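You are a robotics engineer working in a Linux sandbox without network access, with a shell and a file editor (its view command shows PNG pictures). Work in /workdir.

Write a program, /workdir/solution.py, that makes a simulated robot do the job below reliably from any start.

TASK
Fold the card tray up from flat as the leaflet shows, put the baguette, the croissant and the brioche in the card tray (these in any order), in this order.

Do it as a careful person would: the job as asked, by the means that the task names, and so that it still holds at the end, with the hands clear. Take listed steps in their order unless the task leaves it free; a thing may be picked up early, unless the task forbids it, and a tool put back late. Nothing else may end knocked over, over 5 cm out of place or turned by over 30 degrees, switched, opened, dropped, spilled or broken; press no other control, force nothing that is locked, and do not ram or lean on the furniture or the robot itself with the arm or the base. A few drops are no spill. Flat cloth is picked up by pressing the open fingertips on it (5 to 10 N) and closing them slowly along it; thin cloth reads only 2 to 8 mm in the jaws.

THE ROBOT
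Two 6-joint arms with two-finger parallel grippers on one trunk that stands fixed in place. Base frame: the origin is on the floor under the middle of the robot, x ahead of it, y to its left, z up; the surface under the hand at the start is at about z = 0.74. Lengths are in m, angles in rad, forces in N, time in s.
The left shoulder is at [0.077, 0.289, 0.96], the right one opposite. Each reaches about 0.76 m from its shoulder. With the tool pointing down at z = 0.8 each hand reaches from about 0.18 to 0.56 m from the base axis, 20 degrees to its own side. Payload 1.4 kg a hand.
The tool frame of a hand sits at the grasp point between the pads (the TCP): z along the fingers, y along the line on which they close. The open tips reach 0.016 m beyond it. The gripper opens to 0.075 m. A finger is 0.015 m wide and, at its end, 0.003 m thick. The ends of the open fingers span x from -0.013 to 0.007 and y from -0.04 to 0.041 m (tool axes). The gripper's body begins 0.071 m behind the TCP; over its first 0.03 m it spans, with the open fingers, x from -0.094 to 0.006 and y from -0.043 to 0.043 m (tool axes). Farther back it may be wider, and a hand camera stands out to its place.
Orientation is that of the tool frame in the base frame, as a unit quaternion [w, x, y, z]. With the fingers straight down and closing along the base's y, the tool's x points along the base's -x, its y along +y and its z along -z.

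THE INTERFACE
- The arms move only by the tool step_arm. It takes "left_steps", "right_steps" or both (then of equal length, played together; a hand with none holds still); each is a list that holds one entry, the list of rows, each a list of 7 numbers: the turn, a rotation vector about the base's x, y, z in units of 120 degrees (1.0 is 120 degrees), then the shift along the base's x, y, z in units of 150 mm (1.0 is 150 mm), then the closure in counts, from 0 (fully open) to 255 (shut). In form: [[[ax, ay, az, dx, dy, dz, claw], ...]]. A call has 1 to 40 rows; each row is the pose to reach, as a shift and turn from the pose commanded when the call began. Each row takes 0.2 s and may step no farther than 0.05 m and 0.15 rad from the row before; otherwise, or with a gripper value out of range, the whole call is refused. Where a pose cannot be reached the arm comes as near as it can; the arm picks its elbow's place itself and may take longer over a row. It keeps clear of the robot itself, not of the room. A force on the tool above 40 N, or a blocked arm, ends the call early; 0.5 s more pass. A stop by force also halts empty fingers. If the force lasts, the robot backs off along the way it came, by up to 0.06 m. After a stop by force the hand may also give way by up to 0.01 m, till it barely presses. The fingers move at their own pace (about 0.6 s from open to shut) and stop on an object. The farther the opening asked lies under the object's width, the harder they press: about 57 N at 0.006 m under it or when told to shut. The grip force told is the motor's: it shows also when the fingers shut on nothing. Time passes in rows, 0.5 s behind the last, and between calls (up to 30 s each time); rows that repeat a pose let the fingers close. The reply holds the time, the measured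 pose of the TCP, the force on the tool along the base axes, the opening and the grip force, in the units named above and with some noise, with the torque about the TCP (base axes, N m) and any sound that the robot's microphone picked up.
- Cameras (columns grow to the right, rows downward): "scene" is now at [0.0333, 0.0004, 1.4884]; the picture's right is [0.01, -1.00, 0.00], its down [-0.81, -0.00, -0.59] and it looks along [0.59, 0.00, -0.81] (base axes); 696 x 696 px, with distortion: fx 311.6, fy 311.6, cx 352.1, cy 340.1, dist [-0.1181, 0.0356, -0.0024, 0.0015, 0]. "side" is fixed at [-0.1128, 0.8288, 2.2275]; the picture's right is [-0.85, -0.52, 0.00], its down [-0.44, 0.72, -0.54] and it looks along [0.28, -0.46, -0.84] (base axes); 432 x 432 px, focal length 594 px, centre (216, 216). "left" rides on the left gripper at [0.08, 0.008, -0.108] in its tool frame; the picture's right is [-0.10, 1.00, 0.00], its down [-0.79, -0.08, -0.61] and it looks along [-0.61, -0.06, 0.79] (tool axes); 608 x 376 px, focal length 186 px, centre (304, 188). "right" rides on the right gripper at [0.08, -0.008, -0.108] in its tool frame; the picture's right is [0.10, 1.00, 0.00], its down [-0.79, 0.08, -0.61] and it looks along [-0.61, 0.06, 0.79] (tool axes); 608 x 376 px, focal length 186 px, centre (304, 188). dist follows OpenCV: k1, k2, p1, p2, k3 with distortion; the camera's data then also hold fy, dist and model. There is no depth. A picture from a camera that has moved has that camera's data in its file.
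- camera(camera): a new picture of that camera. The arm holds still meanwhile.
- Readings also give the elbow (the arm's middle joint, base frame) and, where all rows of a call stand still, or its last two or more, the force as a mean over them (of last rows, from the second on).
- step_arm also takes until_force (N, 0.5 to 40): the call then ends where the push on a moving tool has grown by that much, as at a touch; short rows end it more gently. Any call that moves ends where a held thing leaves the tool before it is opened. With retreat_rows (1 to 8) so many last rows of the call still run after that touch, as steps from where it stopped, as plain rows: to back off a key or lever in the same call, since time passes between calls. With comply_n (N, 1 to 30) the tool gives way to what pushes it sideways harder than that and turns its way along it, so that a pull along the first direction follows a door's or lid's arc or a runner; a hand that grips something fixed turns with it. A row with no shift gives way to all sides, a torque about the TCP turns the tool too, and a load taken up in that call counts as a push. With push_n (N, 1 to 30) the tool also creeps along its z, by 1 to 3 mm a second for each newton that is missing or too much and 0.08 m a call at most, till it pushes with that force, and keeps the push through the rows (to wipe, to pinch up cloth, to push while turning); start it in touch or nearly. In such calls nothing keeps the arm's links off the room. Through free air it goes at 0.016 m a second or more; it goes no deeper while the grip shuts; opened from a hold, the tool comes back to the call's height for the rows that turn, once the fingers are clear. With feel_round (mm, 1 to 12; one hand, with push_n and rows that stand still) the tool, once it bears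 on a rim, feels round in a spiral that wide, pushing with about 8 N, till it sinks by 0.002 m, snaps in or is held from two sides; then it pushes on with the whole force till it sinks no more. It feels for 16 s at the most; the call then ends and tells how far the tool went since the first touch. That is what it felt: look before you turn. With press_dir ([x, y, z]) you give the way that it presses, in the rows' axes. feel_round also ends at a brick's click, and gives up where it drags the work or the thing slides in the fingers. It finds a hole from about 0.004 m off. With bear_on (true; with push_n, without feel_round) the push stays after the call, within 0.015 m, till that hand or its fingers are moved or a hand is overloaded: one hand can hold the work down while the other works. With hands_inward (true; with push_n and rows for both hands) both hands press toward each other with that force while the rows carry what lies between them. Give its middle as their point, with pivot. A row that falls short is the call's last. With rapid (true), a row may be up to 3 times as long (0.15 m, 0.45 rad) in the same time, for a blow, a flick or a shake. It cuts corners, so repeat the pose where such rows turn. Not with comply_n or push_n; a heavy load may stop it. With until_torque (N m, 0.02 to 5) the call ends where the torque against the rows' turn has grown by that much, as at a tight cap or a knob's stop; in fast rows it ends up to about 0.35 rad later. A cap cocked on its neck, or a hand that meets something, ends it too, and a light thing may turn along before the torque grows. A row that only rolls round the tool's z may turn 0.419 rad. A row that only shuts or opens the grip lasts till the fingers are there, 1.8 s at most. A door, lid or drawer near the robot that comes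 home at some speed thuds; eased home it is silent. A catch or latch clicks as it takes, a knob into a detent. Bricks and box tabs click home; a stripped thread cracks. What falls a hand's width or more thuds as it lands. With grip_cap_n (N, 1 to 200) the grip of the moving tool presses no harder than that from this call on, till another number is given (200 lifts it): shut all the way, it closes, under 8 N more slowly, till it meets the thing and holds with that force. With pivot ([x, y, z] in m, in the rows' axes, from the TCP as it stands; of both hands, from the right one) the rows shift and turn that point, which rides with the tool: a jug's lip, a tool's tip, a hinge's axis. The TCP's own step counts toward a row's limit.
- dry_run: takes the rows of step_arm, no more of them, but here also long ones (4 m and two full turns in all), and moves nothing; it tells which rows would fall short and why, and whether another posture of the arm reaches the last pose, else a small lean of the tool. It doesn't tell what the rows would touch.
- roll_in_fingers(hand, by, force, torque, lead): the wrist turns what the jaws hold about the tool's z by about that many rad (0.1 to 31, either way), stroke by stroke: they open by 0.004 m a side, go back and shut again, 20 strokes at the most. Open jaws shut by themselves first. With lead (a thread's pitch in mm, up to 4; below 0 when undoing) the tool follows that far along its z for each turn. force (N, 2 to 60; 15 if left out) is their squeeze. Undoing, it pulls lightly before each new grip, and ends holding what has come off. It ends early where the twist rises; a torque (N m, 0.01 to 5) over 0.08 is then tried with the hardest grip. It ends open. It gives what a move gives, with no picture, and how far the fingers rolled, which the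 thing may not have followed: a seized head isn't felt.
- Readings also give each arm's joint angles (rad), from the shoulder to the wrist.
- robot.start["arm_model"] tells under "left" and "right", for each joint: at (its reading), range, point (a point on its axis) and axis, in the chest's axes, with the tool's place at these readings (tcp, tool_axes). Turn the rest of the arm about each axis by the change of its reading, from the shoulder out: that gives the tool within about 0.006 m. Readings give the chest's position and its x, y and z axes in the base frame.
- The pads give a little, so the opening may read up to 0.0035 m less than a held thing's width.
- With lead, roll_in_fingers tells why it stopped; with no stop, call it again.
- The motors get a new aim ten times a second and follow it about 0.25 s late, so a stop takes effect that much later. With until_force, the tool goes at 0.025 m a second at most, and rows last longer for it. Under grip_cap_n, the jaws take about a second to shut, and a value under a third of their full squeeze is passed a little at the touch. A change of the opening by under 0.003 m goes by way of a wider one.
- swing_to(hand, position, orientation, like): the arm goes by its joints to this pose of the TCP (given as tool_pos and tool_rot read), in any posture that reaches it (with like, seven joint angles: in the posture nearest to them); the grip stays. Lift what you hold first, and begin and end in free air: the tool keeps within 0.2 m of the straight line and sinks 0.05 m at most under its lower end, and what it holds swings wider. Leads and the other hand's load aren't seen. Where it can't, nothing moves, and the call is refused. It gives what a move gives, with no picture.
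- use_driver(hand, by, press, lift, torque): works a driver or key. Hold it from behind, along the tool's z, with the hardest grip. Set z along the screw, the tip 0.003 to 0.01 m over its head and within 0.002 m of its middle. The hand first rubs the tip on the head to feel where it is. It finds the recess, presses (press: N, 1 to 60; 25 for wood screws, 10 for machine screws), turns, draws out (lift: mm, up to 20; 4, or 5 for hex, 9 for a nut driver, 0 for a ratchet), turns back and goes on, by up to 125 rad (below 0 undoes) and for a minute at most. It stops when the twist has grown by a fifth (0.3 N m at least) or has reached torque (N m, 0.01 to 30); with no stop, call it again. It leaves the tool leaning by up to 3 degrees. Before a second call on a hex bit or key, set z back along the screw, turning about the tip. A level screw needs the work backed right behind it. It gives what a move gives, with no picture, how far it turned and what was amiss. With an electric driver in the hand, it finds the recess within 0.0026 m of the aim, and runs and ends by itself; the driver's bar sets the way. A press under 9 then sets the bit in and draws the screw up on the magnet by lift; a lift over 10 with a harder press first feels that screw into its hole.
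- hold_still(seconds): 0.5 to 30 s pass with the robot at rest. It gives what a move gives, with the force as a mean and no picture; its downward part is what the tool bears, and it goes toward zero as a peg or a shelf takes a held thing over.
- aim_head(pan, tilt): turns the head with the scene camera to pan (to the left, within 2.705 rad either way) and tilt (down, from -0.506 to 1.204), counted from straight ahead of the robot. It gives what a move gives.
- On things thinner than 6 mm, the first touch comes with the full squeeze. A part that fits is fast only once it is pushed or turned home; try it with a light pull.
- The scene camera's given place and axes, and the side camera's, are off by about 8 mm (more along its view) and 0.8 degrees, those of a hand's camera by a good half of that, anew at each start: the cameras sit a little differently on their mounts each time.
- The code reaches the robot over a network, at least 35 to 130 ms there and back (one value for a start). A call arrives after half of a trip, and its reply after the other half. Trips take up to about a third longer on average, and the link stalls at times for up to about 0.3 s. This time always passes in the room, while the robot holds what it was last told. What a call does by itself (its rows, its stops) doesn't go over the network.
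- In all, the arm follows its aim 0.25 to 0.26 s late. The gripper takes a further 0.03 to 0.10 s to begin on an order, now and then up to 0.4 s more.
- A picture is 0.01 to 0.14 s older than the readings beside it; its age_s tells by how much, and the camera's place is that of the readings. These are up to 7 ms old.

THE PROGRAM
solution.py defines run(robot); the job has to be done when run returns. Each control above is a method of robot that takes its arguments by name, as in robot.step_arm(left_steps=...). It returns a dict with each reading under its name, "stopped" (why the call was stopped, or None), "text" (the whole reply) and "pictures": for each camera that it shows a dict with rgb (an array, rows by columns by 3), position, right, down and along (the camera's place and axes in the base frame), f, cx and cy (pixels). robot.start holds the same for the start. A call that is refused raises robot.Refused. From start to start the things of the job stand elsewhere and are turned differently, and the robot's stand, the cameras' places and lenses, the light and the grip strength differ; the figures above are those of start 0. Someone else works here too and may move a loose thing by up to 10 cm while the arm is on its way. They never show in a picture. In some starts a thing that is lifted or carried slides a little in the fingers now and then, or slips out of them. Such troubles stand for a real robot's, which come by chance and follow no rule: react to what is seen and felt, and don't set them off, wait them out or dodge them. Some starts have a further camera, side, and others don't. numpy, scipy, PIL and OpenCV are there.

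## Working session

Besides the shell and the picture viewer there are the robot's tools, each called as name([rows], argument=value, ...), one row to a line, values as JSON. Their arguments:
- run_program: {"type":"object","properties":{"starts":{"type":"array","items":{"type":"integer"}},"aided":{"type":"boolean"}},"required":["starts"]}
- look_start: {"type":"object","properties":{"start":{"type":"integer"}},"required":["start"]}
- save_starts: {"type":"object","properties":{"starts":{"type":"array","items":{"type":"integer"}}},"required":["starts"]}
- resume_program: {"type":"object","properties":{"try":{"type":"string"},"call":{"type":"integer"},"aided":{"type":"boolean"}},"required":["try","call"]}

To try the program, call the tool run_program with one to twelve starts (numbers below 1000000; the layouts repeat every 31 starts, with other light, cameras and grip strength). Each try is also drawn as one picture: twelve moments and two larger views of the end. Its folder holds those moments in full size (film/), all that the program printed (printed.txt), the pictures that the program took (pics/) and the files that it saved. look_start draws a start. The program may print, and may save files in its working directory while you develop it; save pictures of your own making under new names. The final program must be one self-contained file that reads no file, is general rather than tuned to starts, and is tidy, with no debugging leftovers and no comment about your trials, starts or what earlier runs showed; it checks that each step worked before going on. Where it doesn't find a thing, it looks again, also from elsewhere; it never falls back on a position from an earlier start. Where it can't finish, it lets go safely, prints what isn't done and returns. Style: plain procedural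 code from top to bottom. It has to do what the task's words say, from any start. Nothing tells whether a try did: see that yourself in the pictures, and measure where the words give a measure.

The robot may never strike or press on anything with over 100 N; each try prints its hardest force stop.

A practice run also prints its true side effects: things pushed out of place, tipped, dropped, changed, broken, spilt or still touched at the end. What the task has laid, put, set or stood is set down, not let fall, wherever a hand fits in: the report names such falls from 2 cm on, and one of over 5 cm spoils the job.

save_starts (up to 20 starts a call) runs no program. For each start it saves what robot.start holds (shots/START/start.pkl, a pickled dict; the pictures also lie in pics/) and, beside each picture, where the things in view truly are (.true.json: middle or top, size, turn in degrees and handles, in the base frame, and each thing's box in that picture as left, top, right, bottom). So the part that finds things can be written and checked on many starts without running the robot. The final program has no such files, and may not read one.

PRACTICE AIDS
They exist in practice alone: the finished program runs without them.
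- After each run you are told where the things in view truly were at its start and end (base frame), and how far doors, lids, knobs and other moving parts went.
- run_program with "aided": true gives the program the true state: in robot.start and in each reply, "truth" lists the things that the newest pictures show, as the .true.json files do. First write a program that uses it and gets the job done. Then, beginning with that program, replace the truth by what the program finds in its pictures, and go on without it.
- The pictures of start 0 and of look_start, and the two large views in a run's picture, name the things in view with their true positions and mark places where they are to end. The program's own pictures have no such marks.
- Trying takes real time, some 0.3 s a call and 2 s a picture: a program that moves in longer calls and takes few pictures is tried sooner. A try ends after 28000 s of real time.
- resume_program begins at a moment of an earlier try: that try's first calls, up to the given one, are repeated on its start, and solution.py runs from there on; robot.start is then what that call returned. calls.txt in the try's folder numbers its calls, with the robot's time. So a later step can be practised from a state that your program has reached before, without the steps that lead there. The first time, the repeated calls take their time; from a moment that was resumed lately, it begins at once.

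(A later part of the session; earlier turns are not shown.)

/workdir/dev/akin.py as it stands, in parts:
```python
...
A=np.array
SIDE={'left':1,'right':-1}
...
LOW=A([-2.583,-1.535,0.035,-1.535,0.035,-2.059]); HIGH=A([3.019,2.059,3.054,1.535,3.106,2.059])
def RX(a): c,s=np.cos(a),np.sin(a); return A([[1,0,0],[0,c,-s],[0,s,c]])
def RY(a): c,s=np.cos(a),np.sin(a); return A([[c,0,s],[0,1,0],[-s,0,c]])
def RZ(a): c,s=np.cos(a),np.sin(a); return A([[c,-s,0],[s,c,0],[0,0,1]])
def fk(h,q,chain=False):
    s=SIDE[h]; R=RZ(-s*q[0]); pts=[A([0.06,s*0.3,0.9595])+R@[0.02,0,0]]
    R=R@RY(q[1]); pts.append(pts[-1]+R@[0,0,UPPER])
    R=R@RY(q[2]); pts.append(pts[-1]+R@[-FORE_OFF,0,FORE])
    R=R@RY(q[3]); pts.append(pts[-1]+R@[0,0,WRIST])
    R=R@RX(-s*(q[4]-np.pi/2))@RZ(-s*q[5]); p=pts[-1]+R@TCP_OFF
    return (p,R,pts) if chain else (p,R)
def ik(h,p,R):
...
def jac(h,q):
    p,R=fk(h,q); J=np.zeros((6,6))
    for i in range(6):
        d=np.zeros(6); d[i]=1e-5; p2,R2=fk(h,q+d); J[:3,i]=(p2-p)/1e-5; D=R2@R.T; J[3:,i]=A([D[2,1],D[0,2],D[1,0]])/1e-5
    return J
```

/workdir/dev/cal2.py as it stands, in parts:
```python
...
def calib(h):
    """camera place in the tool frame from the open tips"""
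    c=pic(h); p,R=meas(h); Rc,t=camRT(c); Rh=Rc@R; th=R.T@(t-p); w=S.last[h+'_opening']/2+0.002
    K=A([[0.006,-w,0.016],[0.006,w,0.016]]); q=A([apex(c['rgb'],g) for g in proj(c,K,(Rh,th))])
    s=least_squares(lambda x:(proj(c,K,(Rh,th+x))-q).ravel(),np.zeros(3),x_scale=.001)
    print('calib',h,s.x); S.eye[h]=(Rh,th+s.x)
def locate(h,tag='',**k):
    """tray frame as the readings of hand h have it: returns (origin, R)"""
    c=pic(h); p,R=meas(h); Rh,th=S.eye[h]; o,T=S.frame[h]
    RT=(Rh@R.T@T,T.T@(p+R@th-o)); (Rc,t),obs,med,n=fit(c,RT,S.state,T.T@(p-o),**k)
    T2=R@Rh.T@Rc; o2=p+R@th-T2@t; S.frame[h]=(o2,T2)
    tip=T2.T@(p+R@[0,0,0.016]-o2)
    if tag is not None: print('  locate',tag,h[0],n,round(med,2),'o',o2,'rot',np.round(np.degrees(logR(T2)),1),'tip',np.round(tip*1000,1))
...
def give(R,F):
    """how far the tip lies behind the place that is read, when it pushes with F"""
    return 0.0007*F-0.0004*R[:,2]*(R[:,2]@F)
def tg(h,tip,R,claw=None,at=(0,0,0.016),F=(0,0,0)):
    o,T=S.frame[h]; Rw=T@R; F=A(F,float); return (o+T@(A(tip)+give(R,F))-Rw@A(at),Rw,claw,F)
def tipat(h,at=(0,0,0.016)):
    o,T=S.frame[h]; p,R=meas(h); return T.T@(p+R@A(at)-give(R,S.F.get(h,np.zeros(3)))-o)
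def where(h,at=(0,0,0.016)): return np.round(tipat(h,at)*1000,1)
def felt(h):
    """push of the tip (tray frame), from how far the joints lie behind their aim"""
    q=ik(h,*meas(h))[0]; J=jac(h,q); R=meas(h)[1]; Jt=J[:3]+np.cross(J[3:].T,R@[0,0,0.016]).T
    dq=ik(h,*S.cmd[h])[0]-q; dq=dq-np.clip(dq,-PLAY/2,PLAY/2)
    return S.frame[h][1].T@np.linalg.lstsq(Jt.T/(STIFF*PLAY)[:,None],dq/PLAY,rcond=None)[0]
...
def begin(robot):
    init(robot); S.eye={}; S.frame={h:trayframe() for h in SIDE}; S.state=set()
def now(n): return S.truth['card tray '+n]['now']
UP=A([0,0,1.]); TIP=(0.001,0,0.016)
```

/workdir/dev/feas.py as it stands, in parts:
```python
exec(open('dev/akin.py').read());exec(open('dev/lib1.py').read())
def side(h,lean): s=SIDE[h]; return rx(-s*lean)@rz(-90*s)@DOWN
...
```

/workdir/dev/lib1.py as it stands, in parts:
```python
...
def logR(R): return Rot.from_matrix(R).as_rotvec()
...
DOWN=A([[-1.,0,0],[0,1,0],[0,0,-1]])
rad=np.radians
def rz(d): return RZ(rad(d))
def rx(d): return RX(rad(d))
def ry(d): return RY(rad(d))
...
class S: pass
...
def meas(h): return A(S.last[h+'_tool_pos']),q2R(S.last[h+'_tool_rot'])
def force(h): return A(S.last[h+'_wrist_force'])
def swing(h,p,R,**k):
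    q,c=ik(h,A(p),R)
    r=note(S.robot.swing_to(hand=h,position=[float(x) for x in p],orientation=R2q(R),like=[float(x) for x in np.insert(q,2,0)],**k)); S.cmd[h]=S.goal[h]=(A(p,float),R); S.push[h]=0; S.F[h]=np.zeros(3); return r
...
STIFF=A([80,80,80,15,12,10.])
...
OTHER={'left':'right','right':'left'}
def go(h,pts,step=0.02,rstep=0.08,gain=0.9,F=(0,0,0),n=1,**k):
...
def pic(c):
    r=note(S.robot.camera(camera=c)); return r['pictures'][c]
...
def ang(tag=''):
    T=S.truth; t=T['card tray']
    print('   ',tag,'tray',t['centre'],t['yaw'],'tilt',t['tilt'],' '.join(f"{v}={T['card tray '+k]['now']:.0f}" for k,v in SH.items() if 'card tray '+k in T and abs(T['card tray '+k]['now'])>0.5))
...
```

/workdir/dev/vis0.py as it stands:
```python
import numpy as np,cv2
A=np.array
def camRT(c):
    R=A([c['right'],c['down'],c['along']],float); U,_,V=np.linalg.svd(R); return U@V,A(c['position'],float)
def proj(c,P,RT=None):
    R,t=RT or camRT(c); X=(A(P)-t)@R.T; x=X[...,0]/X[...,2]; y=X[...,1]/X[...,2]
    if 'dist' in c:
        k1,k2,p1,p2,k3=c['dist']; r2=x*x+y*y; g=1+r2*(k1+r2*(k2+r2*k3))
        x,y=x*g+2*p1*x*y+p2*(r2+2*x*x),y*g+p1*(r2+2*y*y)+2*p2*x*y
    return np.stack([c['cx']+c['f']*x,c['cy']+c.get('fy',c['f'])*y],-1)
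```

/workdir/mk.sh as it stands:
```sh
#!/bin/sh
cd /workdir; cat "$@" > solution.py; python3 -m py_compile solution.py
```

run_program(starts=[20], aided=true)

```text
start 20: the program ran to its end; ended at 60 s after 407 calls; force stops 0; side effects: none; picture: runs/030_start20/film.png
truly, at the start (base frame, m): card tray middle [0.389, 0.123, 0.741], turned -83.0 degrees; baguette middle [0.581, -0.311, 0.77], turned 173.0 degrees; card tray inside top [0.393, 0.123, 0.742], turned -83.0 degrees; croissant middle [0.407, -0.291, 0.771], turned 173.0 degrees; brioche middle [0.499, -0.271, 0.78], turned 173.0 degrees; card tray front wall middle [0.279, 0.109, 0.741], turned to 0.0 degrees (shut 90.0, open 0.0); card tray right front ear middle [0.3, -0.038, 0.741], turned to 0.0 degrees (shut 90.0, open 0.0); wooden bread board middle [0.494, -0.301, 0.746], turned 173.0 degrees; card tray right outer wall middle [0.406, -0.009, 0.741], turned to 0.0 degrees (shut 90.0, open 0.0); card tray right wall top middle [0.409, -0.033, 0.741], turned to 0.0 degrees (shut 90.0, open 0.0); card tray right inner wall middle [0.412, -0.057, 0.741], turned to 0.0 degrees (shut 90.0, open 0.0); card tray left front ear middle [0.262, 0.256, 0.741], turned to 0.0 degrees (shut 90.0, open 0.0); card tray left outer wall middle [0.372, 0.255, 0.741], turned to 0.0 degrees (shut 90.0, open 0.0); card tray left wall top middle [0.369, 0.279, 0.741], turned to 0.0 degrees (shut 90.0, open 0.0); card tray back wall middle [0.499, 0.137, 0.741], turned to 0.0 degrees (shut 90.0, open 0.0); card tray right back ear middle [0.516, -0.01, 0.741], turned to 0.0 degrees (shut 90.0, open 0.0)
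truly, at the end (base frame, m): card tray middle [0.389, 0.123, 0.741], turned -83.0 degrees; baguette middle [0.581, -0.311, 0.77], turned 173.0 degrees; card tray inside top [0.393, 0.123, 0.742], turned -83.0 degrees; croissant middle [0.407, -0.291, 0.771], turned 173.0 degrees; brioche middle [0.499, -0.271, 0.78], turned 173.0 degrees; card tray left front ear middle [0.262, 0.256, 0.741], turned to 0.0 degrees (shut 90.0, open 0.0); card tray left outer wall middle [0.372, 0.255, 0.741], turned to 0.0 degrees (shut 90.0, open 0.0); card tray front wall middle [0.279, 0.109, 0.741], turned to 0.0 degrees (shut 90.0, open 0.0); card tray left wall top middle [0.369, 0.279, 0.741], turned to 0.0 degrees (shut 90.0, open 0.0); card tray left inner wall middle [0.366, 0.303, 0.741], turned to 0.0 degrees (shut 90.0, open 0.0); card tray left back ear middle [0.479, 0.284, 0.741], turned to 0.0 degrees (shut 90.0, open 0.0); card tray back wall middle [0.499, 0.137, 0.741], turned to 0.0 degrees (shut 90.0, open 0.0); wooden bread board middle [0.494, -0.301, 0.746], turned 173.0 degrees; card tray right outer wall middle [0.406, -0.009, 0.741], turned to 0.0 degrees (shut 90.0, open 0.0); card tray right front ear middle [0.3, -0.038, 0.741], turned to 0.0 degrees (shut 90.0, open 0.0); card tray right wall top middle [0.409, -0.033, 0.741], turned to 0.0 degrees (shut 90.0, open 0.0)
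truly, parts that move: card tray front wall turns from 90 (shut) to 0 (open) degrees: 0 at the start, 0 to 0 on the way, 0 at the end; card tray right front ear turns from 90 (shut) to 0 (open) degrees: 0 at the start, 0 to 0 on the way, 0 at the end; card tray right outer wall turns from 90 (shut) to 0 (open) degrees: 0 at the start, 0 to 0 on the way, 0 at the end; card tray right wall top turns from 90 (shut) to 0 (open) degrees: 0 at the start, 0 to 0 on the way, 0 at the end; card tray right inner wall turns from 90 (shut) to 0 (open) degrees: 0 at the start, 0 to 0 on the way, 0 at the end; card tray left front ear turns from 90 (shut) to 0 (open) degrees: 0 at the start, 0 to 0 on the way, 0 at the end; card tray left outer wall turns from 90 (shut) to 0 (open) degrees: 0 at the start, 0 to 0 on the way, 0 at the end; card tray left wall top turns from 90 (shut) to 0 (open) degrees: 0 at the start, 0 to 0 on the way, 0 at the end
every row is in reach
every row is in reach
every row is in reach
```

```bash
cd /workdir; cat > dev/fitc.py <<'E'
import pickle,re,collections
exec(open('dev/akin.py').read())
from scipy.optimize import least_squares
D=pickle.load(open('runs/030_start20/probe.pkl','rb'))
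print(collections.Counter(re.sub(r'[\d.]+','#',t)[:150] for _,_,t in D).most_common(5))
B=[]
for ql,qs,t in D:
    g=re.search(r'row (\d+): the arm would meet the other arm',t)
    B.append((ql,qs,int(g.group(1)) if g else None))
print(sum(b[2] is not None for b in B),len(B))
pickle.dump(B,open('dev/probe.pkl','wb'))
print([t for _,_,t in D if 'other' in t][0][:600])
E
python3 dev/fitc.py
```

```text
[('every row is in reach', 144), ('right hand would fall short: row #, #, #, #, # (row #: the arm would meet the other arm; short by # m and # rad; no clear posture reaches the last pos', 24), ('right hand would fall short: row #, #, #, #, #, # (row #: the arm would meet the other arm; short by # m and # rad; no clear posture reaches the last ', 23), ('right hand would fall short: row #, #, #, # (row #: the arm would meet the other arm; short by # m and # rad; no clear posture reaches the last pose f', 18), ('right hand would fall short: row #, #, #, #, #, #, # (row #: the arm would meet the other arm; short by # m and # rad; no clear posture reaches the la', 16)]
242 392
right hand would fall short: row 38 (row 38: the arm would meet the other arm; short by 0.006 m and 0.0 rad; no clear posture reaches the last pose from here; it does with the tool turned by [0.052, -0.209, -0.157] rad about the base axes)
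```

```bash
cd /workdir; cat > dev/col.py <<'E'
def balls(h,q,w=0.075):
    p,R,c=fk(h,q,True); s=SIDE[h]; y=w/2
    tool=[(-.044,0,-.13),(-.072,.025,-.088),(-.072,-.025,-.088),(-.016,.025,-.088),(-.016,-.025,-.088),(-.025,y+.012,-.05),(-.025,-y-.012,-.05),(-.003,y,0),(-.003,-y,0),(.08,s*.008,-.108),(.035,0,-.125)]
    return np.vstack([[c[1]+(c[2]-c[1])*t for t in (0,.25,.5,.75,1)],[c[3]],p+A(tool)@R.T])
GRP=[0,1,1,1,2,3,4,5,5,6,6,7,7,8,8,9,10]
NM='elb f1 f2 f3 J4 J5 mot bo bo bi bi fi fi tip tip cam stalk'.split()
E
cat > dev/fitc.py <<'E'
import pickle
exec(open('dev/akin.py').read());exec(open('dev/col.py').read())
from scipy.optimize import least_squares
B=pickle.load(open('dev/probe.pkl','rb')); hit=[];free=[]
dist=lambda ql,qr:np.linalg.norm(balls('left',ql)[:,None]-balls('right',qr)[None],axis=2)
for ql,qs,k in B:
    if k and k>1: hit.append(dist(ql,(qs[k-1]+qs[k-2])/2))
    elif not k: free.append(dist(ql,qs[-1]))
hit=A(hit);free=A(free); r0=A([.05,.04,.045,.04,.04,.025,.025,.02,.01,.025,.015])
def gap(D,r): r=r[GRP]; return (D-r[:,None]-r[None]).reshape(len(D),-1)
s=least_squares(lambda r:np.r_[gap(hit,r).min(1),np.minimum(gap(free,r).min(1),0),(r-r0)*.3],r0)
print(s.x.round(3),np.percentile(gap(hit,s.x).min(1),[0,5,25,50,75,95,100]).round(3),gap(free,s.x).min(1).min())
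import collections; print(collections.Counter((NM[k//17],NM[k%17]) for k in gap(hit,s.x).argmin(1)).most_common(12))
E
python3 dev/fitc.py
```

```text
[0.08  0.058 0.024 0.068 0.034 0.015 0.    0.002 0.013 0.018 0.006] [-0.023 -0.016 -0.009 -0.001  0.01   0.025  0.037] -0.026421227276977682
[(('J5', 'J5'), 110), (('bo', 'J5'), 42), (('J5', 'bo'), 28), (('cam', 'J5'), 10), (('bo', 'bo'), 8), (('tip', 'fi'), 6), (('f2', 'J5'), 6), (('f3', 'J5'), 5), (('elb', 'J5'), 5), (('J5', 'f3'), 3), (('J5', 'fi'), 3), (('fi', 'J5'), 3)]
```

```bash
cd /workdir; cat > dev/fitc.py <<'E'
import pickle,collections
exec(open('dev/akin.py').read())
from scipy.optimize import least_squares
np.set_printoptions(precision=3,suppress=True,linewidth=150)
def frames(h,q):
    s=SIDE[h]; p,Rt,c=fk(h,q,True); R3=RZ(-s*q[0])@RY(q[1]+q[2]); R4=R3@RY(q[3]); R5=R4@RX(-s*(q[4]-np.pi/2)); M=np.diag([1,s,1])
    return A([np.c_[R@M,o] for R,o in((R3,c[2]),(R4,c[3]),(R5,c[3]),(Rt,p))])
X0=A([[0,0,0,0,.035],[0,0,0,-.06,.035],[0,0,0,-.12,.035],[0,.03,0,-.18,.04],[0,.06,0,-.245,.06],[1,0,0,0,.035],[1,.04,0,0,.035],[1,-.04,0,0,.035],[1,0,0,-.05,.035],[2,0,0,.04,.035],
 [3,-.07,.025,-.088,.02],[3,-.07,-.025,-.088,.02],[3,-.02,.03,-.08,.02],[3,-.02,-.03,-.08,.02],[3,.08,.008,-.108,.02],[3,0,.038,0,.01],[3,0,-.038,0,.01],[3,.035,0,-.12,.01]])
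Lk=X0[:,0].astype(int)
B=pickle.load(open('dev/probe.pkl','rb')); hit=[];free=[]
for ql,qs,k in B:
    if k and k>1: hit.append((frames('left',ql),frames('right',(qs[k-1]+qs[k-2])/2)))
    elif not k: free.append((frames('left',ql),frames('right',qs[-1])))
hit=A(hit);free=A(free)
def gap(F,x):
    x=x.reshape(-1,4); P=np.einsum('nhkij,kj->nhki',F[:,:,Lk],np.c_[x[:,:3],np.ones(len(x))])
    return (np.linalg.norm(P[:,0,:,None]-P[:,1,None],axis=3)-x[:,3:]-x[:,3]).reshape(len(F),-1)
best=None; rng=np.random.default_rng(0); x0=X0[:,1:].ravel()
for t in range(6):
    s=least_squares(lambda x:np.r_[gap(hit,x).min(1),np.minimum(gap(free,x).min(1),0),(x-x0)*.15],x0+rng.normal(0,.008*(t>0),len(x0)),max_nfev=40)
    if best is None or s.cost<best.cost: best=s
s=best; print(np.c_[Lk,s.x.reshape(-1,4)]); print(np.percentile(gap(hit,s.x).min(1),[0,5,25,50,75,95,100]),gap(free,s.x).min(1).min())
n=len(Lk); print(collections.Counter((int(k//n),int(k%n)) for k in gap(hit,s.x).argmin(1)).most_common(14))
np.save('dev/balls.npy',np.c_[Lk,s.x.reshape(-1,4)])
E
time python3 dev/fitc.py
```

```text
[[ 0.    -0.005 -0.007 -0.013  0.044]
 [ 0.    -0.002  0.003 -0.067  0.047]
 [ 0.    -0.     0.    -0.12   0.035]
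 [ 0.     0.03   0.    -0.18   0.04 ]
 [ 0.     0.06  -0.01  -0.256  0.066]
 [ 1.     0.01  -0.019  0.021  0.02 ]
 [ 1.    -0.055  0.002 -0.025  0.032]
 [ 1.    -0.071 -0.018  0.004  0.021]
 [ 1.     0.01  -0.007 -0.069  0.046]
 [ 2.     0.003  0.019 -0.005  0.053]
 [ 3.    -0.107  0.043 -0.087  0.001]
 [ 3.    -0.081 -0.022 -0.103  0.016]
 [ 3.    -0.034  0.021 -0.091  0.014]
 [ 3.    -0.026 -0.056 -0.086  0.006]
 [ 3.     0.121 -0.015 -0.132 -0.   ]
 [ 3.    -0.029  0.066 -0.038  0.014]
 [ 3.    -0.003 -0.06  -0.018  0.012]
 [ 3.     0.056  0.001 -0.118  0.013]]
[-0.014 -0.006 -0.002  0.     0.002  0.008  0.013] -0.007294879804307593
[((8, 7), 26), ((11, 7), 26), ((7, 7), 20), ((7, 8), 13), ((9, 7), 13), ((7, 6), 12), ((17, 7), 9), ((6, 7), 8), ((11, 11), 7), ((5, 7), 7), ((16, 13), 6), ((13, 11), 6), ((5, 10), 6), ((1, 6), 6)]
real	1m15.840s
user	1m19.634s
sys	0m14.139s
```

```bash
cd /workdir; cat > dev/col.py <<'E'
BALLS=np.load('/workdir/dev/balls.npy'); BALLS[:,4]=np.maximum(BALLS[:,4],.004)
def balls(h,q):
    s=SIDE[h]; p,Rt,c=fk(h,q,True); R3=RZ(-s*q[0])@RY(q[1]+q[2]); R4=R3@RY(q[3]); R5=R4@RX(-s*(q[4]-np.pi/2)); M=np.diag([1,s,1])
    F=A([np.c_[R@M,o] for R,o in((R3,c[2]),(R4,c[3]),(R5,c[3]),(Rt,p))])
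    return np.einsum('kij,kj->ki',F[BALLS[:,0].astype(int)],np.c_[BALLS[:,1:4],np.ones(len(BALLS))])
def gap(ql,qr):
    return (np.linalg.norm(balls('left',ql)[:,None]-balls('right',qr)[None],axis=2)-BALLS[:,4:]-BALLS[:,4]).min()
E
cat > dev/feas2.py <<'E'
exec(open('dev/akin.py').read());exec(open('dev/lib1.py').read());exec(open('dev/col.py').read())
import itertools
def side(h,lean=0): s=SIDE[h]; return rx(-s*lean)@rz(-90*s)@DOWN
def flat(h,lean=0): return rx(-SIDE[h]*lean)@DOWN
def Q(h,c,tip,R,F=(0,0,0)):
    F=A(F,float); q,cc=ik(h,c+tip-R@[0,0,.016],R); J=jac(h,q); qc=q+(J[:3].T@F+J[3:].T@np.cross(R@[0,0,0.016],F))/STIFF
    ok=cc<.98 and all((x>LOW+.02).all() and (x<HIGH-.02).all() for x in(q,qc))
    return (q,qc) if ok else None
def check(c,w,wp,hp):
    o=OTHER[w]; b=Q(o,c,*hp); a=[Q(w,c,*x) for x in wp]
    if b is None or any(x is None for x in a): return None
    g=lambda x,y:gap(x,y) if w=='left' else gap(y,x)
    return min(g(x[i],b[j]) for x in a for i,j in((0,0),(1,1),(1,0)))
H,L=.0885,.0442
def lever(c,w,sv,uw,uh,lw,Rh):
    r=2*H+L
    return check(c,w,[([sv*(H-r*np.cos(rad(a))),uw,r*np.sin(rad(a))],side(w,lw),(sv*6,0,0)) for a in(0,18,35)]+[([-sv*.145,uw,.03],side(w,lw))],([sv*(H+.008),uh,0],Rh,(-sv*4,0,-19)))
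def fold(c,w,sv,uw,uh,lw,Rh,vh):
    return check(c,w,[([sv*(H+d),uw,z],side(w,lw),(sv*fx,0,fz)) for d,z,fx,fz in((.05,0,0,0),(.03,.02,-10,3),(0,.033,-12,0),(-.023,.023,-8,-8),(-.033,0,0,-14))],([vh,uh,0],Rh,(sv*6,0,-19)))
def opts(h): return {f'{n}{a}/{b}':ry(-b)@f(h,a) for n,f in(('s',side),('f',flat)) for a in(15,30,40) for b in(0,15)}
for c in ([.36,.06],[.36,.12],[.40,.12],[.36,.2],[.40,.2],[.40,.27],[.40,.33]):
    print(c); c=A(c+[.741])
    for nm,fn in (('lever',lever),('fold',fold)):
      for sv in(1,-1):
        for w in SIDE:
            s=SIDE[w]; res=[]
            for um,du,lw,(k,Rh) in itertools.product((-.06,-.03,0,.03,.06),(.0,.04,.08),(0,15,30) if nm=='fold' else (0,15),opts(OTHER[w]).items()):
                if nm=='lever' and k[0]=='f': continue
                if k[1:3]=='40' and k[0]=='s' : continue
                g=fn(c,w,sv,um+s*du/2,um-s*du/2,lw,Rh,*((-sv*.05 if sv>0 else .03,) if nm=='fold' else ()))
                if g is not None: res.append((min(g,.02)-du*.1-lw*2e-4-abs(um)*.05-int(k[-1]=='5')*.001,round(g*1000),um,du,lw,k))
            print('  ',nm,sv,w,max(res)[1:] if res else None)
E
time python3 dev/feas2.py
```

```text
[0.36, 0.06]
   lever 1 left (21, 0.03, 0.04, 0, 's30/0')
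   lever 1 right (25, 0, 0.04, 15, 's30/0')
   lever -1 left (24, 0, 0.0, 0, 's30/0')
   lever -1 right (42, -0.06, 0.0, 15, 's30/0')
   fold 1 left (22, 0, 0.08, 0, 'f40/0')
   fold 1 right (41, 0, 0.08, 15, 'f40/0')
   fold -1 left (22, 0, 0.08, 15, 'f40/0')
   fold -1 right (22, 0, 0.08, 15, 'f40/0')
[0.36, 0.12]
   lever 1 left (24, 0, 0.0, 15, 's30/0')
   lever 1 right (25, -0.06, 0.04, 15, 's30/0')
   lever -1 left (42, 0, 0.0, 0, 's30/0')
   lever -1 right None
   fold 1 left (21, 0, 0.08, 0, 'f40/0')
   fold 1 right (24, -0.03, 0.04, 30, 's30/15')
   fold -1 left (22, 0, 0.08, 15, 'f40/0')
   fold -1 right (22, 0, 0.08, 15, 'f40/0')
[0.4, 0.12]
   lever 1 left (25, 0, 0.04, 0, 's30/0')
   lever 1 right (22, -0.06, 0.04, 15, 's30/0')
   lever -1 left (44, 0, 0.0, 15, 's30/0')
   lever -1 right None
   fold 1 left (20, 0, 0.08, 0, 'f40/0')
   fold 1 right (46, -0.06, 0.08, 30, 'f40/0')
   fold -1 left (22, 0, 0.08, 15, 'f40/0')
   fold -1 right (22, 0, 0.08, 15, 'f40/0')
[0.36, 0.2]
   lever 1 left (26, -0.06, 0.0, 15, 's30/0')
   lever 1 right (20, -0.03, 0.08, 15, 's30/0')
   lever -1 left (41, 0, 0.0, 0, 's30/0')
   lever -1 right None
   fold 1 left (31, 0, 0.08, 0, 'f40/15')
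   fold 1 right None
   fold -1 left (22, 0, 0.08, 15, 'f40/0')
   fold -1 right (22, 0, 0.08, 15, 'f40/0')
[0.4, 0.2]
   lever 1 left (51, -0.06, 0.08, 0, 's30/0')
   lever 1 right (28, -0.06, 0.08, 15, 's30/0')
   lever -1 left (23, 0, 0.0, 0, 's30/0')
   lever -1 right None
   fold 1 left (30, 0, 0.08, 0, 'f40/15')
   fold 1 right None
   fold -1 left (22, 0, 0.08, 15, 'f40/0')
   fold -1 right (22, 0, 0.08, 15, 'f40/0')
[0.4, 0.27]
   lever 1 left (18, -0.06, 0.08, 0, 's30/15')
   lever 1 right None
   lever -1 left (37, 0, 0.0, 0, 's30/15')
   lever -1 right None
   fold 1 left (27, 0, 0.08, 0, 'f40/15')
   fold 1 right None
   fold -1 left (22, -0.03, 0.08, 15, 'f40/0')
   fold -1 right (22, -0.06, 0.08, 15, 'f40/0')
[0.4, 0.33]
   lever 1 left None
   lever 1 right None
   lever -1 left (37, -0.06, 0.0, 0, 's30/15')
   lever -1 right None
   fold 1 left (25, 0, 0.08, 0, 'f40/15')
   fold 1 right None
   fold -1 left (32, -0.06, 0.08, 30, 'f40/15')
   fold -1 right (36, -0.06, 0.08, 30, 'f40/0')
real	1m13.123s
user	1m13.136s
sys	0m0.059s
```

```bash
cd /workdir; python3 - <<'E'
import numpy as np
B=np.load('dev/balls.npy'); B[:,4]=np.maximum(B[:,4],.004)
rows=[[int(b[0])]+[int(round(x*1000)) for x in b[1:]] for b in B]
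open('dev/col2.py','w').write('BALLS=A('+str(rows).replace(' ','')+''')*[1,.001,.001,.001,.001]
def balls(h,q):
    s=SIDE[h]; p,Rt,c=fk(h,q,True); R3=RZ(-s*q[0])@RY(q[1]+q[2]); R4=R3@RY(q[3]); R5=R4@RX(-s*(q[4]-np.pi/2)); M=np.diag([1,s,1])
    F=A([np.c_[R@M,o] for R,o in((R3,c[2]),(R4,c[3]),(R5,c[3]),(Rt,p))])
    return np.einsum('kij,kj->ki',F[BALLS[:,0].astype(int)],np.c_[BALLS[:,1:4],np.ones(len(BALLS))])
def shape(h,tip,R,F=(0,0,0)):
    """balls of the arm as it stands and as it is aimed; None if out of reach"""
    p,Rw,_,F=tg(h,tip,R,F=F); F=S.frame[h][1]@F; q,c=ik(h,p,Rw); J=jac(h,q); qc=q+(J[:3].T@F+J[3:].T@np.cross(Rw@[0,0,0.016],F))/STIFF
    if c<.975 and all((x>LOW+.04).all() and (x<HIGH-.04).all() for x in(q,qc)): return [balls(h,q),balls(h,qc)]
def room(h,work,hold):
    b=shape(OTHER[h],*hold)
    if b is None: return -1
    a=[shape(h,*w) for w in work]
    if any(x is None for x in a): return -1
    a=A(a).reshape(-1,1,len(BALLS),1,3); b=A(b)[None,:,None]
    return (np.linalg.norm(a-b,axis=-1)-BALLS[:,4:]-BALLS[:,4]).min()
def choose(options,score):
    best=None
    for cost,o in sorted(options,key=lambda x:x[0]):
        g=score(*o)
        if best is None or g>best[0]: best=g,o
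        if g>=0.018: break
    print('   plan',round(best[0]*1000),[round(x,3) for x in best[1]]); return best[1]
''')
E
cat > dev/m3.py <<'E'
from itertools import product
def polar(a): return A([np.cos(rad(a)),np.sin(rad(a))])
def side(h,lean=0,pitch=0): s=SIDE[h]; return ry(-pitch)@rx(-s*lean)@rz(-90*s)@DOWN
def flat(h,lean=0,pitch=0): return ry(-pitch)@rx(-SIDE[h]*lean)@DOWN
N=19
def hold(h,hp,R):
    hp=A(hp,float); go(h,[tg(h,hp+[0,SIDE[h]*0.04,0.09],R,255)],step=0.04,rstep=0.13); go(h,[tg(h,hp+[0,0,0.04],R,255)]); locate(h)
    go(h,[tg(h,hp+[0,0,0.008],R,255)]); go(h,[tg(h,hp+[0,0,0.001],R,255,F=(0,0,-N))],n=5); print('hold',where(h),force(h))
    S.holder=h; S.hold=N; S.goal[h]=meas(h)[0],S.goal[h][1]
def unhold():
    h=S.holder; S.holder=None; p,R=S.goal[h]
    go(h,[(p,R,None,(0,0,-5))],n=3); go(h,[(p+[0,0,0.01],R)],n=6); go(h,[(p+[0,0,0.09],R)])
def aside(h):
    p,R=S.goal[h]; o=S.frame[h][0]; go(h,[([p[0],p[1],max(p[2],0.85)],R),([min(o[0],0.36),min(o[1]-0.2,-0.05) if h=='right' else o[1]+0.2,0.86],R)],step=0.04)
def touch(h,P,d,at):
    go(h,[P(d,0.006),P(d,-0.001,0,-5)],n=3)
    o,T=S.frame[h]; z=tipat(h,at)[2]; S.frame[h]=(o+T@UP*(z+0.001),T); print('   down',where(h,at),round(z*1000,1))
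H,L=0.0885,0.0442
NAME={1:'back wall',-1:'front wall'}
def lever(sv):
    h='left'; n=A([-sv,0,0.]); R=side(h); at=(0.001,sv*0.0025,0.016); r=2*H+L
    grip=lambda u,du,lean,pitch:([sv*(H+0.008),u-du,0],side('right',lean,pitch))
    def score(u,*o): return room(h,[([sv*(H-r*np.cos(rad(a))),u,r*np.sin(rad(a))],R,(sv*6,0,0)) for a in(0,20,38)]+[([-sv*.145,u,.05],R)],grip(u,*o)+((-sv*4,0,-N),))
    u,*o=choose([(du*10+abs(u-du/2)*4+p/40+l/100,(u,du,l,p)) for u,du,l,p in product((.06,.03,0,-.03),(.02,.04,.06,.08),(30,38),(0,10,20)) if u-du>-.101],score)
    def P(d,z,fn=0,fz=0): return tg(h,n*(d-H)+[0,u,z],R,255,at,n*fn+UP*fz)
    def st(tag): print('  ',tag,where(h,at),felt(h).round(1),now(NAME[sv]),now(NAME[-sv]),force(OTHER[h]))
    aside(h); hold('right',*grip(u,*o))
    go(h,[tg(h,n*0.14+[0,u+0.08,0.1],R,255),P(r+0.01,0.05)],step=0.04,rstep=0.13); locate(h)
    touch(h,P,r+0.007,at)
    go(h,[P(r,-0.001,-7,-2)],n=4); st('push')
    arc=lambda a,fn=-7,fz=1: P(r*np.cos(rad(a)),r*np.sin(rad(a))-0.001,fn,fz)
    go(h,[arc(a) for a in (0,.5,1,1.5,2,3,4,6,8,10)]); st(10)
    go(h,[arc(a,-6,0) for a in range(13,26,3)]); st(25)
    go(h,[arc(a,-5,-1) for a in range(28,41,3)]); st(40); pic('scene')
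    go(h,[arc(a,-4,-1) for a in range(36,11,-4)]); st(12)
    go(h,[P(r+0.012,0.04)],n=3); st('off'); go(h,[P(r+0.012,0.09)])
    unhold(); st('free'); S.state.add(('wall',sv))
def sweep(h,hinge,n,L,e,R,at,a,end,f,name,fmax=15):
    """turns a panel with the fingertip; its edge lies e above the tip"""
    M=A([n,UP]).T; stall=0
    def place(a): return hinge+M@(L*polar(a)-[0,e] if a<90 else (L-e)*polar(a)+0.003*polar(a-90))
    def push(a,f): return M@(f*polar(a+90)-f*np.interp(a,[15,40,70,120,150],[1.5,.8,.25,.25,0])*polar(a))
    while True:
        b=min(a+14,end+6)
        go(h,[tg(h,place(x),R,None,at,push(x,f)) for x in ((a+b)/2,b)],n=1)
        d,z=M.T@(tipat(h,at)-hinge); a2=np.degrees(np.arctan2(z+e,d)) if d>0 else np.degrees(np.arctan2(z-0.002,d))%360
        F=M.T@felt(h); print(f'   {b:.0f} f={f:.1f} -> {a2:.0f} ({now(name):.0f}) d,z={d*1000:.0f},{z*1000:.0f} F={F.round(1)}')
        f=np.clip(f+np.clip((b-a2)*0.2,-2,2),0,fmax); stall=stall+1 if a2<a+2 else 0; a=max(a,a2)
        if a2>=end or stall>=4: return a2
def fold(sv):
    h='left'; n=A([sv,0,0.]); at=(0.001,sv*-0.0025,0.016)
    grip=lambda u,du,pitch:([-0.05 if sv>0 else 0.0,u-du,0],flat('right',40 if sv>0 else 33,pitch))
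    def score(lean,u,*o): return room(h,[([sv*(H+d),u,z],side(h,lean),(sv*fx,0,fz)) for d,z,fx,fz in((.05,.05,0,0),(.03,.02,-10,3),(0,.033,-12,0),(-.023,.023,-8,-8),(-.033,0,0,-14))],grip(u,*o)+((sv*6,0,-N),))
    lean,u,*o=choose([(du*10+abs(u-du/2)*4+p/40+abs(l-15)/100,(l,u,du,p)) for l,u,du,p in product((0,15,25),(.06,.04,.02,0),(.06,.08,.1),(0,10,20))],score); R=side(h,lean)
    def P(d,z,fn=0,fz=0): return tg(h,n*(H+d)+[0,u,z],R,255,at,n*fn+UP*fz)
    def st(tag): print('  ',tag,where(h,at),felt(h).round(1),now(NAME[sv]),force(OTHER[h]))
    aside(h); hold('right',*grip(u,*o))
    go(h,[tg(h,n*0.14+[0,u+0.08,0.1],R,255),P(L+0.01,0.05)],step=0.04,rstep=0.13); locate(h)
    go(h,[P(L+0.008,0.003)]); go(h,[P(L-0.003,0.003,-5,0)],n=3); st('push')
    sweep(h,n*H+[0,u,0],n,L,0.011,R,at,18,172,4,NAME[sv],fmax=18)
    go(h,[P(0.032*np.cos(rad(a)),0.032*np.sin(rad(a))+0.002) for a in (150,130,110,90)]+[P(0.015,0.035),P(0.015,0.09)]); st('done')
    unhold()
def run(robot):
    try: main(robot)
    except Stop: pass
def main(robot):
    begin(robot)
    swing('right',[0.3,-0.25,0.92],DOWN)
    h='left'; swing(h,*tg(h,[-0.03,0.03,0.1],DOWN)[:2]); go(h,[(None,None,0)]*2); calib(h); locate(h); aside(h)
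    h='right'; swing(h,*tg(h,[-0.03,-0.06,0.1],flat(h,15))[:2]); go(h,[(None,None,0)]*2); calib(h); locate(h)
    lever(1); lever(-1); pic('scene'); ang()
    fold(1); fold(-1); aside('left'); aside('right'); pic('scene'); ang()
E
./mk.sh dev/akin.py dev/lib1.py dev/vis0.py dev/vis2.py dev/cal2.py dev/col2.py dev/m3.py
```

```text
(no output)
```

run_program(starts=[20], aided=true)

```text
start 20: the program ran to its end; ended at 25 s after 20 calls; force stops 0; side effects: card tray back is still touched; picture: runs/031_start20/film.png
truly, at the start (base frame, m): card tray middle [0.389, 0.123, 0.741], turned -83.0 degrees; baguette middle [0.581, -0.311, 0.77], turned 173.0 degrees; card tray inside top [0.393, 0.123, 0.742], turned -83.0 degrees; croissant middle [0.407, -0.291, 0.771], turned 173.0 degrees; brioche middle [0.499, -0.271, 0.78], turned 173.0 degrees; card tray front wall middle [0.279, 0.109, 0.741], turned to 0.0 degrees (shut 90.0, open 0.0); card tray right front ear middle [0.3, -0.038, 0.741], turned to 0.0 degrees (shut 90.0, open 0.0); wooden bread board middle [0.494, -0.301, 0.746], turned 173.0 degrees; card tray right outer wall middle [0.406, -0.009, 0.741], turned to 0.0 degrees (shut 90.0, open 0.0); card tray right wall top middle [0.409, -0.033, 0.741], turned to 0.0 degrees (shut 90.0, open 0.0); card tray right inner wall middle [0.412, -0.057, 0.741], turned to 0.0 degrees (shut 90.0, open 0.0); card tray left front ear middle [0.262, 0.256, 0.741], turned to 0.0 degrees (shut 90.0, open 0.0); card tray left outer wall middle [0.372, 0.255, 0.741], turned to 0.0 degrees (shut 90.0, open 0.0); card tray left wall top middle [0.369, 0.279, 0.741], turned to 0.0 degrees (shut 90.0, open 0.0); card tray back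 wall middle [0.499, 0.137, 0.741], turned to 0.0 degrees (shut 90.0, open 0.0); card tray right back ear middle [0.516, -0.01, 0.741], turned to 0.0 degrees (shut 90.0, open 0.0)
truly, at the end (base frame, m): card tray middle [0.39, 0.124, 0.741], turned -83.0 degrees; baguette middle [0.581, -0.311, 0.77], turned 173.0 degrees; card tray inside top [0.394, 0.124, 0.742], turned -83.0 degrees; croissant middle [0.407, -0.291, 0.771], turned 173.0 degrees; brioche middle [0.499, -0.271, 0.78], turned 173.0 degrees; card tray front wall middle [0.281, 0.111, 0.741], turned to 0.0 degrees (shut 90.0, open 0.0); card tray back wall middle [0.5, 0.137, 0.741], turned to 0.0 degrees (shut 90.0, open 0.0); card tray right back ear middle [0.516, -0.01, 0.741], turned to 0.3 degrees (shut 90.0, open 0.0); card tray left front ear middle [0.265, 0.258, 0.741], turned to 0.1 degrees (shut 90.0, open 0.0); card tray right outer wall middle [0.406, -0.008, 0.741], turned to 0.1 degrees (shut 90.0, open 0.0); card tray right wall top middle [0.409, -0.032, 0.741], turned to -0.0 degrees (shut 90.0, open 0.0); card tray left outer wall middle [0.375, 0.256, 0.741], turned to 0.0 degrees (shut 90.0, open 0.0); card tray right inner wall middle [0.412, -0.056, 0.741], turned to -0.0 degrees (shut 90.0, open 0.0); card tray right front ear middle [0.299, -0.036, 0.741], turned to 0.0 degrees (shut 90.0, open 0.0); card tray left wall top middle [0.372, 0.28, 0.741], turned to -0.0 degrees (shut 90.0, open 0.0); card tray left back ear middle [0.482, 0.284, 0.741], turned to 0.0 degrees (shut 90.0, open 0.0)
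truly, parts that move: card tray front wall turns from 90 (shut) to 0 (open) degrees: 0 at the start, 0 to 0 on the way, 0 at the end; card tray right front ear turns from 90 (shut) to 0 (open) degrees: 0 at the start, 0 to 0 on the way, 0 at the end; card tray right outer wall turns from 90 (shut) to 0 (open) degrees: 0 at the start, 0 to 0.1 on the way, 0.1 at the end; card tray right wall top turns from 90 (shut) to 0 (open) degrees: 0 at the start, 0 to 0 on the way, -0 at the end; card tray right inner wall turns from 90 (shut) to 0 (open) degrees: 0 at the start, 0 to 0 on the way, -0 at the end; card tray left front ear turns from 90 (shut) to 0 (open) degrees: 0 at the start, 0 to 0.1 on the way, 0.1 at the end; card tray left outer wall turns from 90 (shut) to 0 (open) degrees: 0 at the start, 0 to 0 on the way, 0 at the end; card tray left wall top turns from 90 (shut) to 0 (open) degrees: 0 at the start, 0 to 0 on the way, -0 at the end
calib left [-0.0013 -0.0009  0.0003]
  locate  l 197 0.08 o [0.3927 0.1229 0.736 ] rot [ 0.9 -0.  10.1] tip [-30.9  33.1 104.5]
calib right [ 0.0063 -0.0018 -0.0079]
  locate  r 221 0.08 o [0.3869 0.1223 0.7411] rot [-0.1 -0.3 12.2] tip [-31.7 -56.1 101.7]
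   plan 25 [0.03, 0.06, 38, 0]
  !! out of reach right [0.4894 0.1038 0.7942] [ 0.6514  1.4489  0.2413  1.1289  0.9826 -1.0358] 1.009652872156436
  locate  r 168 0.06 o [0.395  0.1225 0.7395] rot [ 0.2 -2.  11.6] tip [ 83.6 -29.9  41. ]
hold [ 90.3 -29.7   8.2] [-3.7 -3.3 24.5]
  locate  l 90 0.09 o [0.3854 0.1282 0.7386] rot [ 0.3 -0.1  9.9] tip [-139.2   19.6   46.2]
   down [-145.2   35.9   -1. ] 3.4
  STOP stopped in row 4 (right hand): the arm was blocked (hand on something outside); the commanded pose is now the measured one
```

```bash
cd /workdir; ls runs/031_start20/pics/*.png | xargs -n1 basename | tr '\n' ' '; python3 -c "
import cv2,glob,numpy as np
d='runs/031_start20/'
fs=sorted(glob.glob(d+'pics/*left.png'))[1:2]+sorted(glob.glob(d+'pics/*right.png'))[1:2]+sorted(glob.glob('runs/028_start20/pics/*left.png'))[1:2]
a=np.hstack([cv2.resize(cv2.imread(f)[130:230,220:390],None,fx=3,fy=3,interpolation=cv2.INTER_CUBIC) for f in fs])
f=cv2.imread(d+'film.png')[600:]; cv2.imwrite('v/a.png',np.vstack([a,cv2.resize(f,(a.shape[1],478))]))"
```

```text
000_left.png 000_right.png 000_scene.png 000_side.png 004_left.png 005_left.png 010_right.png 011_right.png 016_right.png 021_left.png 
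```

View /workdir/v/a.png

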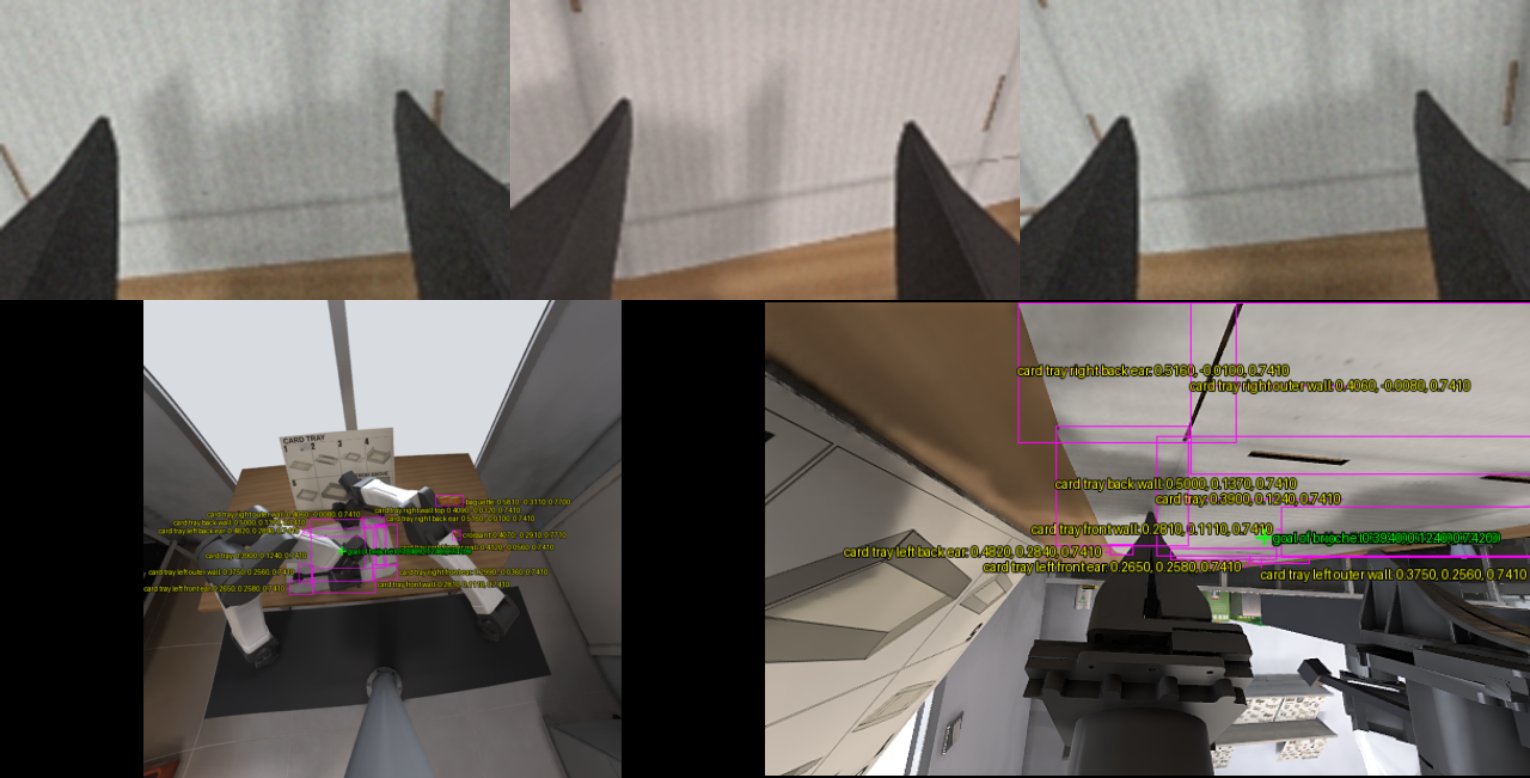

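```bash
cd /workdir; cat > dev/e17.py <<'E'
def side(h,lean=0,pitch=0): s=SIDE[h]; return ry(-pitch)@rx(-s*lean)@rz(-90*s)@DOWN
def flat(h,lean=0,pitch=0): return ry(-pitch)@rx(-SIDE[h]*lean)@DOWN
def run(robot):
    begin(robot); h='right'
    swing('left',[0.3,0.35,0.92],DOWN)
    for tip,R,d in (([.09,-.03,0],side(h,38),(0,0,-1)),([.09,-.08,0],side(h,25),(0,0,-1)),([-.05,-.04,0],flat(h,45),(0,0,-1)),([-.05,-.06,0],flat(h,0),(.55,0,-1))):
        tip=A(tip); swing(h,*tg(h,tip+[0,0,.05],R)[:2]); go(h,[tg(h,tip+[0,0,.008],R,255)]); last=None
        try:
            for f in (12,16,18,20,22,24,26,28,30,33):
                go(h,[tg(h,tip,R,255,F=A(d)*f)],n=3); p,Q=meas(h)
                last=(f,np.round((ik(h,*S.cmd[h])[0]-ik(h,p,Q)[0])*1000),round(np.linalg.norm(S.cmd[h][0]-p)*1000),round(np.linalg.norm(logR(S.cmd[h][1]@Q.T)),3),force(h),where(h))
        except Stop: pass
        print(*last)
        go(h,[tg(h,tip+[0,0,.05],R,255)],n=3)
E
sed -i 's/return 0.0007\*F-0.0004\*R/return 0.0003*F-0.0002*R/' dev/cal2.py
./mk.sh dev/akin.py dev/lib1.py dev/vis0.py dev/vis2.py dev/cal2.py dev/col2.py dev/e17.py
```

```text
(no output)
```

run_program(starts=[20], aided=true)

```text
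start 20: the program ran to its end; ended at 58 s after 45 calls; force stops 0; side effects: none; picture: runs/032_start20/film.png
truly, at the start (base frame, m): card tray middle [0.389, 0.123, 0.741], turned -83.0 degrees; baguette middle [0.581, -0.311, 0.77], turned 173.0 degrees; card tray inside top [0.393, 0.123, 0.742], turned -83.0 degrees; croissant middle [0.407, -0.291, 0.771], turned 173.0 degrees; brioche middle [0.499, -0.271, 0.78], turned 173.0 degrees; card tray front wall middle [0.279, 0.109, 0.741], turned to 0.0 degrees (shut 90.0, open 0.0); card tray right front ear middle [0.3, -0.038, 0.741], turned to 0.0 degrees (shut 90.0, open 0.0); wooden bread board middle [0.494, -0.301, 0.746], turned 173.0 degrees; card tray right outer wall middle [0.406, -0.009, 0.741], turned to 0.0 degrees (shut 90.0, open 0.0); card tray right wall top middle [0.409, -0.033, 0.741], turned to 0.0 degrees (shut 90.0, open 0.0); card tray right inner wall middle [0.412, -0.057, 0.741], turned to 0.0 degrees (shut 90.0, open 0.0); card tray left front ear middle [0.262, 0.256, 0.741], turned to 0.0 degrees (shut 90.0, open 0.0); card tray left outer wall middle [0.372, 0.255, 0.741], turned to 0.0 degrees (shut 90.0, open 0.0); card tray left wall top middle [0.369, 0.279, 0.741], turned to 0.0 degrees (shut 90.0, open 0.0); card tray back wall middle [0.499, 0.137, 0.741], turned to 0.0 degrees (shut 90.0, open 0.0); card tray right back ear middle [0.516, -0.01, 0.741], turned to 0.0 degrees (shut 90.0, open 0.0)
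truly, at the end (base frame, m): card tray middle [0.393, 0.122, 0.741], turned -83.0 degrees; baguette middle [0.581, -0.311, 0.77], turned 173.0 degrees; card tray inside top [0.397, 0.122, 0.742], turned -83.0 degrees; croissant middle [0.407, -0.291, 0.771], turned 173.0 degrees; brioche middle [0.499, -0.271, 0.78], turned 173.0 degrees; card tray front wall middle [0.284, 0.107, 0.741], turned to 0.1 degrees (shut 90.0, open 0.0); card tray right outer wall middle [0.41, -0.01, 0.741], turned to 0.1 degrees (shut 90.0, open 0.0); card tray right front ear middle [0.304, -0.039, 0.741], turned to 0.0 degrees (shut 90.0, open 0.0); card tray right wall top middle [0.414, -0.034, 0.741], turned to -0.0 degrees (shut 90.0, open 0.0); card tray right inner wall middle [0.417, -0.058, 0.741], turned to -0.0 degrees (shut 90.0, open 0.0); card tray back wall middle [0.503, 0.136, 0.741], turned to 0.1 degrees (shut 90.0, open 0.0); card tray left inner wall middle [0.37, 0.301, 0.741], turned to -0.0 degrees (shut 90.0, open 0.0); card tray right back ear middle [0.521, -0.011, 0.741], turned to 0.0 degrees (shut 90.0, open 0.0); card tray left front ear middle [0.266, 0.254, 0.741], turned to 0.1 degrees (shut 90.0, open 0.0); card tray left wall top middle [0.373, 0.278, 0.741], turned to -0.0 degrees (shut 90.0, open 0.0); card tray left outer wall middle [0.376, 0.254, 0.741], turned to 0.0 degrees (shut 90.0, open 0.0)
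truly, parts that move: card tray front wall turns from 90 (shut) to 0 (open) degrees: 0 at the start, 0 to 0.1 on the way, 0.1 at the end; card tray right front ear turns from 90 (shut) to 0 (open) degrees: 0 at the start, 0 to 0 on the way, 0 at the end; card tray right outer wall turns from 90 (shut) to 0 (open) degrees: 0 at the start, 0 to 0.1 on the way, 0.1 at the end; card tray right wall top turns from 90 (shut) to 0 (open) degrees: 0 at the start, 0 to 0 on the way, -0 at the end; card tray right inner wall turns from 90 (shut) to 0 (open) degrees: 0 at the start, 0 to 0 on the way, -0 at the end; card tray left front ear turns from 90 (shut) to 0 (open) degrees: 0 at the start, 0 to 0.1 on the way, 0.1 at the end; card tray left outer wall turns from 90 (shut) to 0 (open) degrees: 0 at the start, 0 to 0 on the way, 0 at the end; card tray left wall top turns from 90 (shut) to 0 (open) degrees: 0 at the start, 0 to 0 on the way, -0 at the end
  STOP stopped in row 3 (right hand): the arm was blocked (hand on something outside); the commanded pose is now the measured one
20 [  7. 164.  87.  55. 137. -16.] 143 0.328 [ 0.3 -2.6 25. ] [ 84.2 -29.4   2.7]
  STOP stopped in row 1 (right hand): the arm was blocked (hand on something outside); the commanded pose is now the measured one
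24 [  2. 184.  78.  30.  84. -17.] 136 0.299 [-1.5 -2.1 27.8] [ 81.4 -80.5  -2.3]
33 [  -1.  178.   68.  126.  370. -104.] 161 0.496 [-3.1 -2.7 34. ] [-54.9 -41.9  -5.3]
33 [ -72.  156.   33. -315.  241.   -9.] 117 0.282 [-16.6  -3.   31.2] [-46.5 -62.    3.2]
```

```bash
cd /workdir; python3 - <<'E'
s=open('dev/m3.py').read()
s=s.replace("def hold(h,hp,R):","def hold(h,hp,R,N=N):").replace("hp+[0,SIDE[h]*0.04,0.09]","hp+[-0.02,SIDE[h]*0.04,0.09]").replace("hp+[0,0,0.04]","hp+[-0.005,SIDE[h]*0.005,0.04]")
s=s.replace("hold('right',*grip(u,*o))\n    go(h,[tg(h,n*0.14+[0,u+0.08,0.1],R,255),P(r","hold('right',*grip(u,*o),16)\n    go(h,[tg(h,n*0.14+[0,u+0.08,0.1],R,255),P(r")
s=s.replace("((-sv*4,0,-N),)","((-sv*4,0,-16),)").replace("(30,38),(0,10,20)","(30,),(0,10,20)")
s=s.replace("[-0.03,0.03,0.1],DOWN","[-0.0,0.0,0.06],DOWN").replace("[-0.03,-0.06,0.1],flat(h,15)","[-0.0,-0.02,0.06],flat(h,15)")
s=s.replace("(p+[0,0,0.09],R)","(p+[-0.01,SIDE[h]*0.02,0.09],R)")
open('dev/m3.py','w').write(s)
s=open('dev/col2.py').read().replace("c<.975","c<.96"); open('dev/col2.py','w').write(s)
E
./mk.sh dev/akin.py dev/lib1.py dev/vis0.py dev/vis2.py dev/cal2.py dev/col2.py dev/m3.py
```

```text
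(no output)
```

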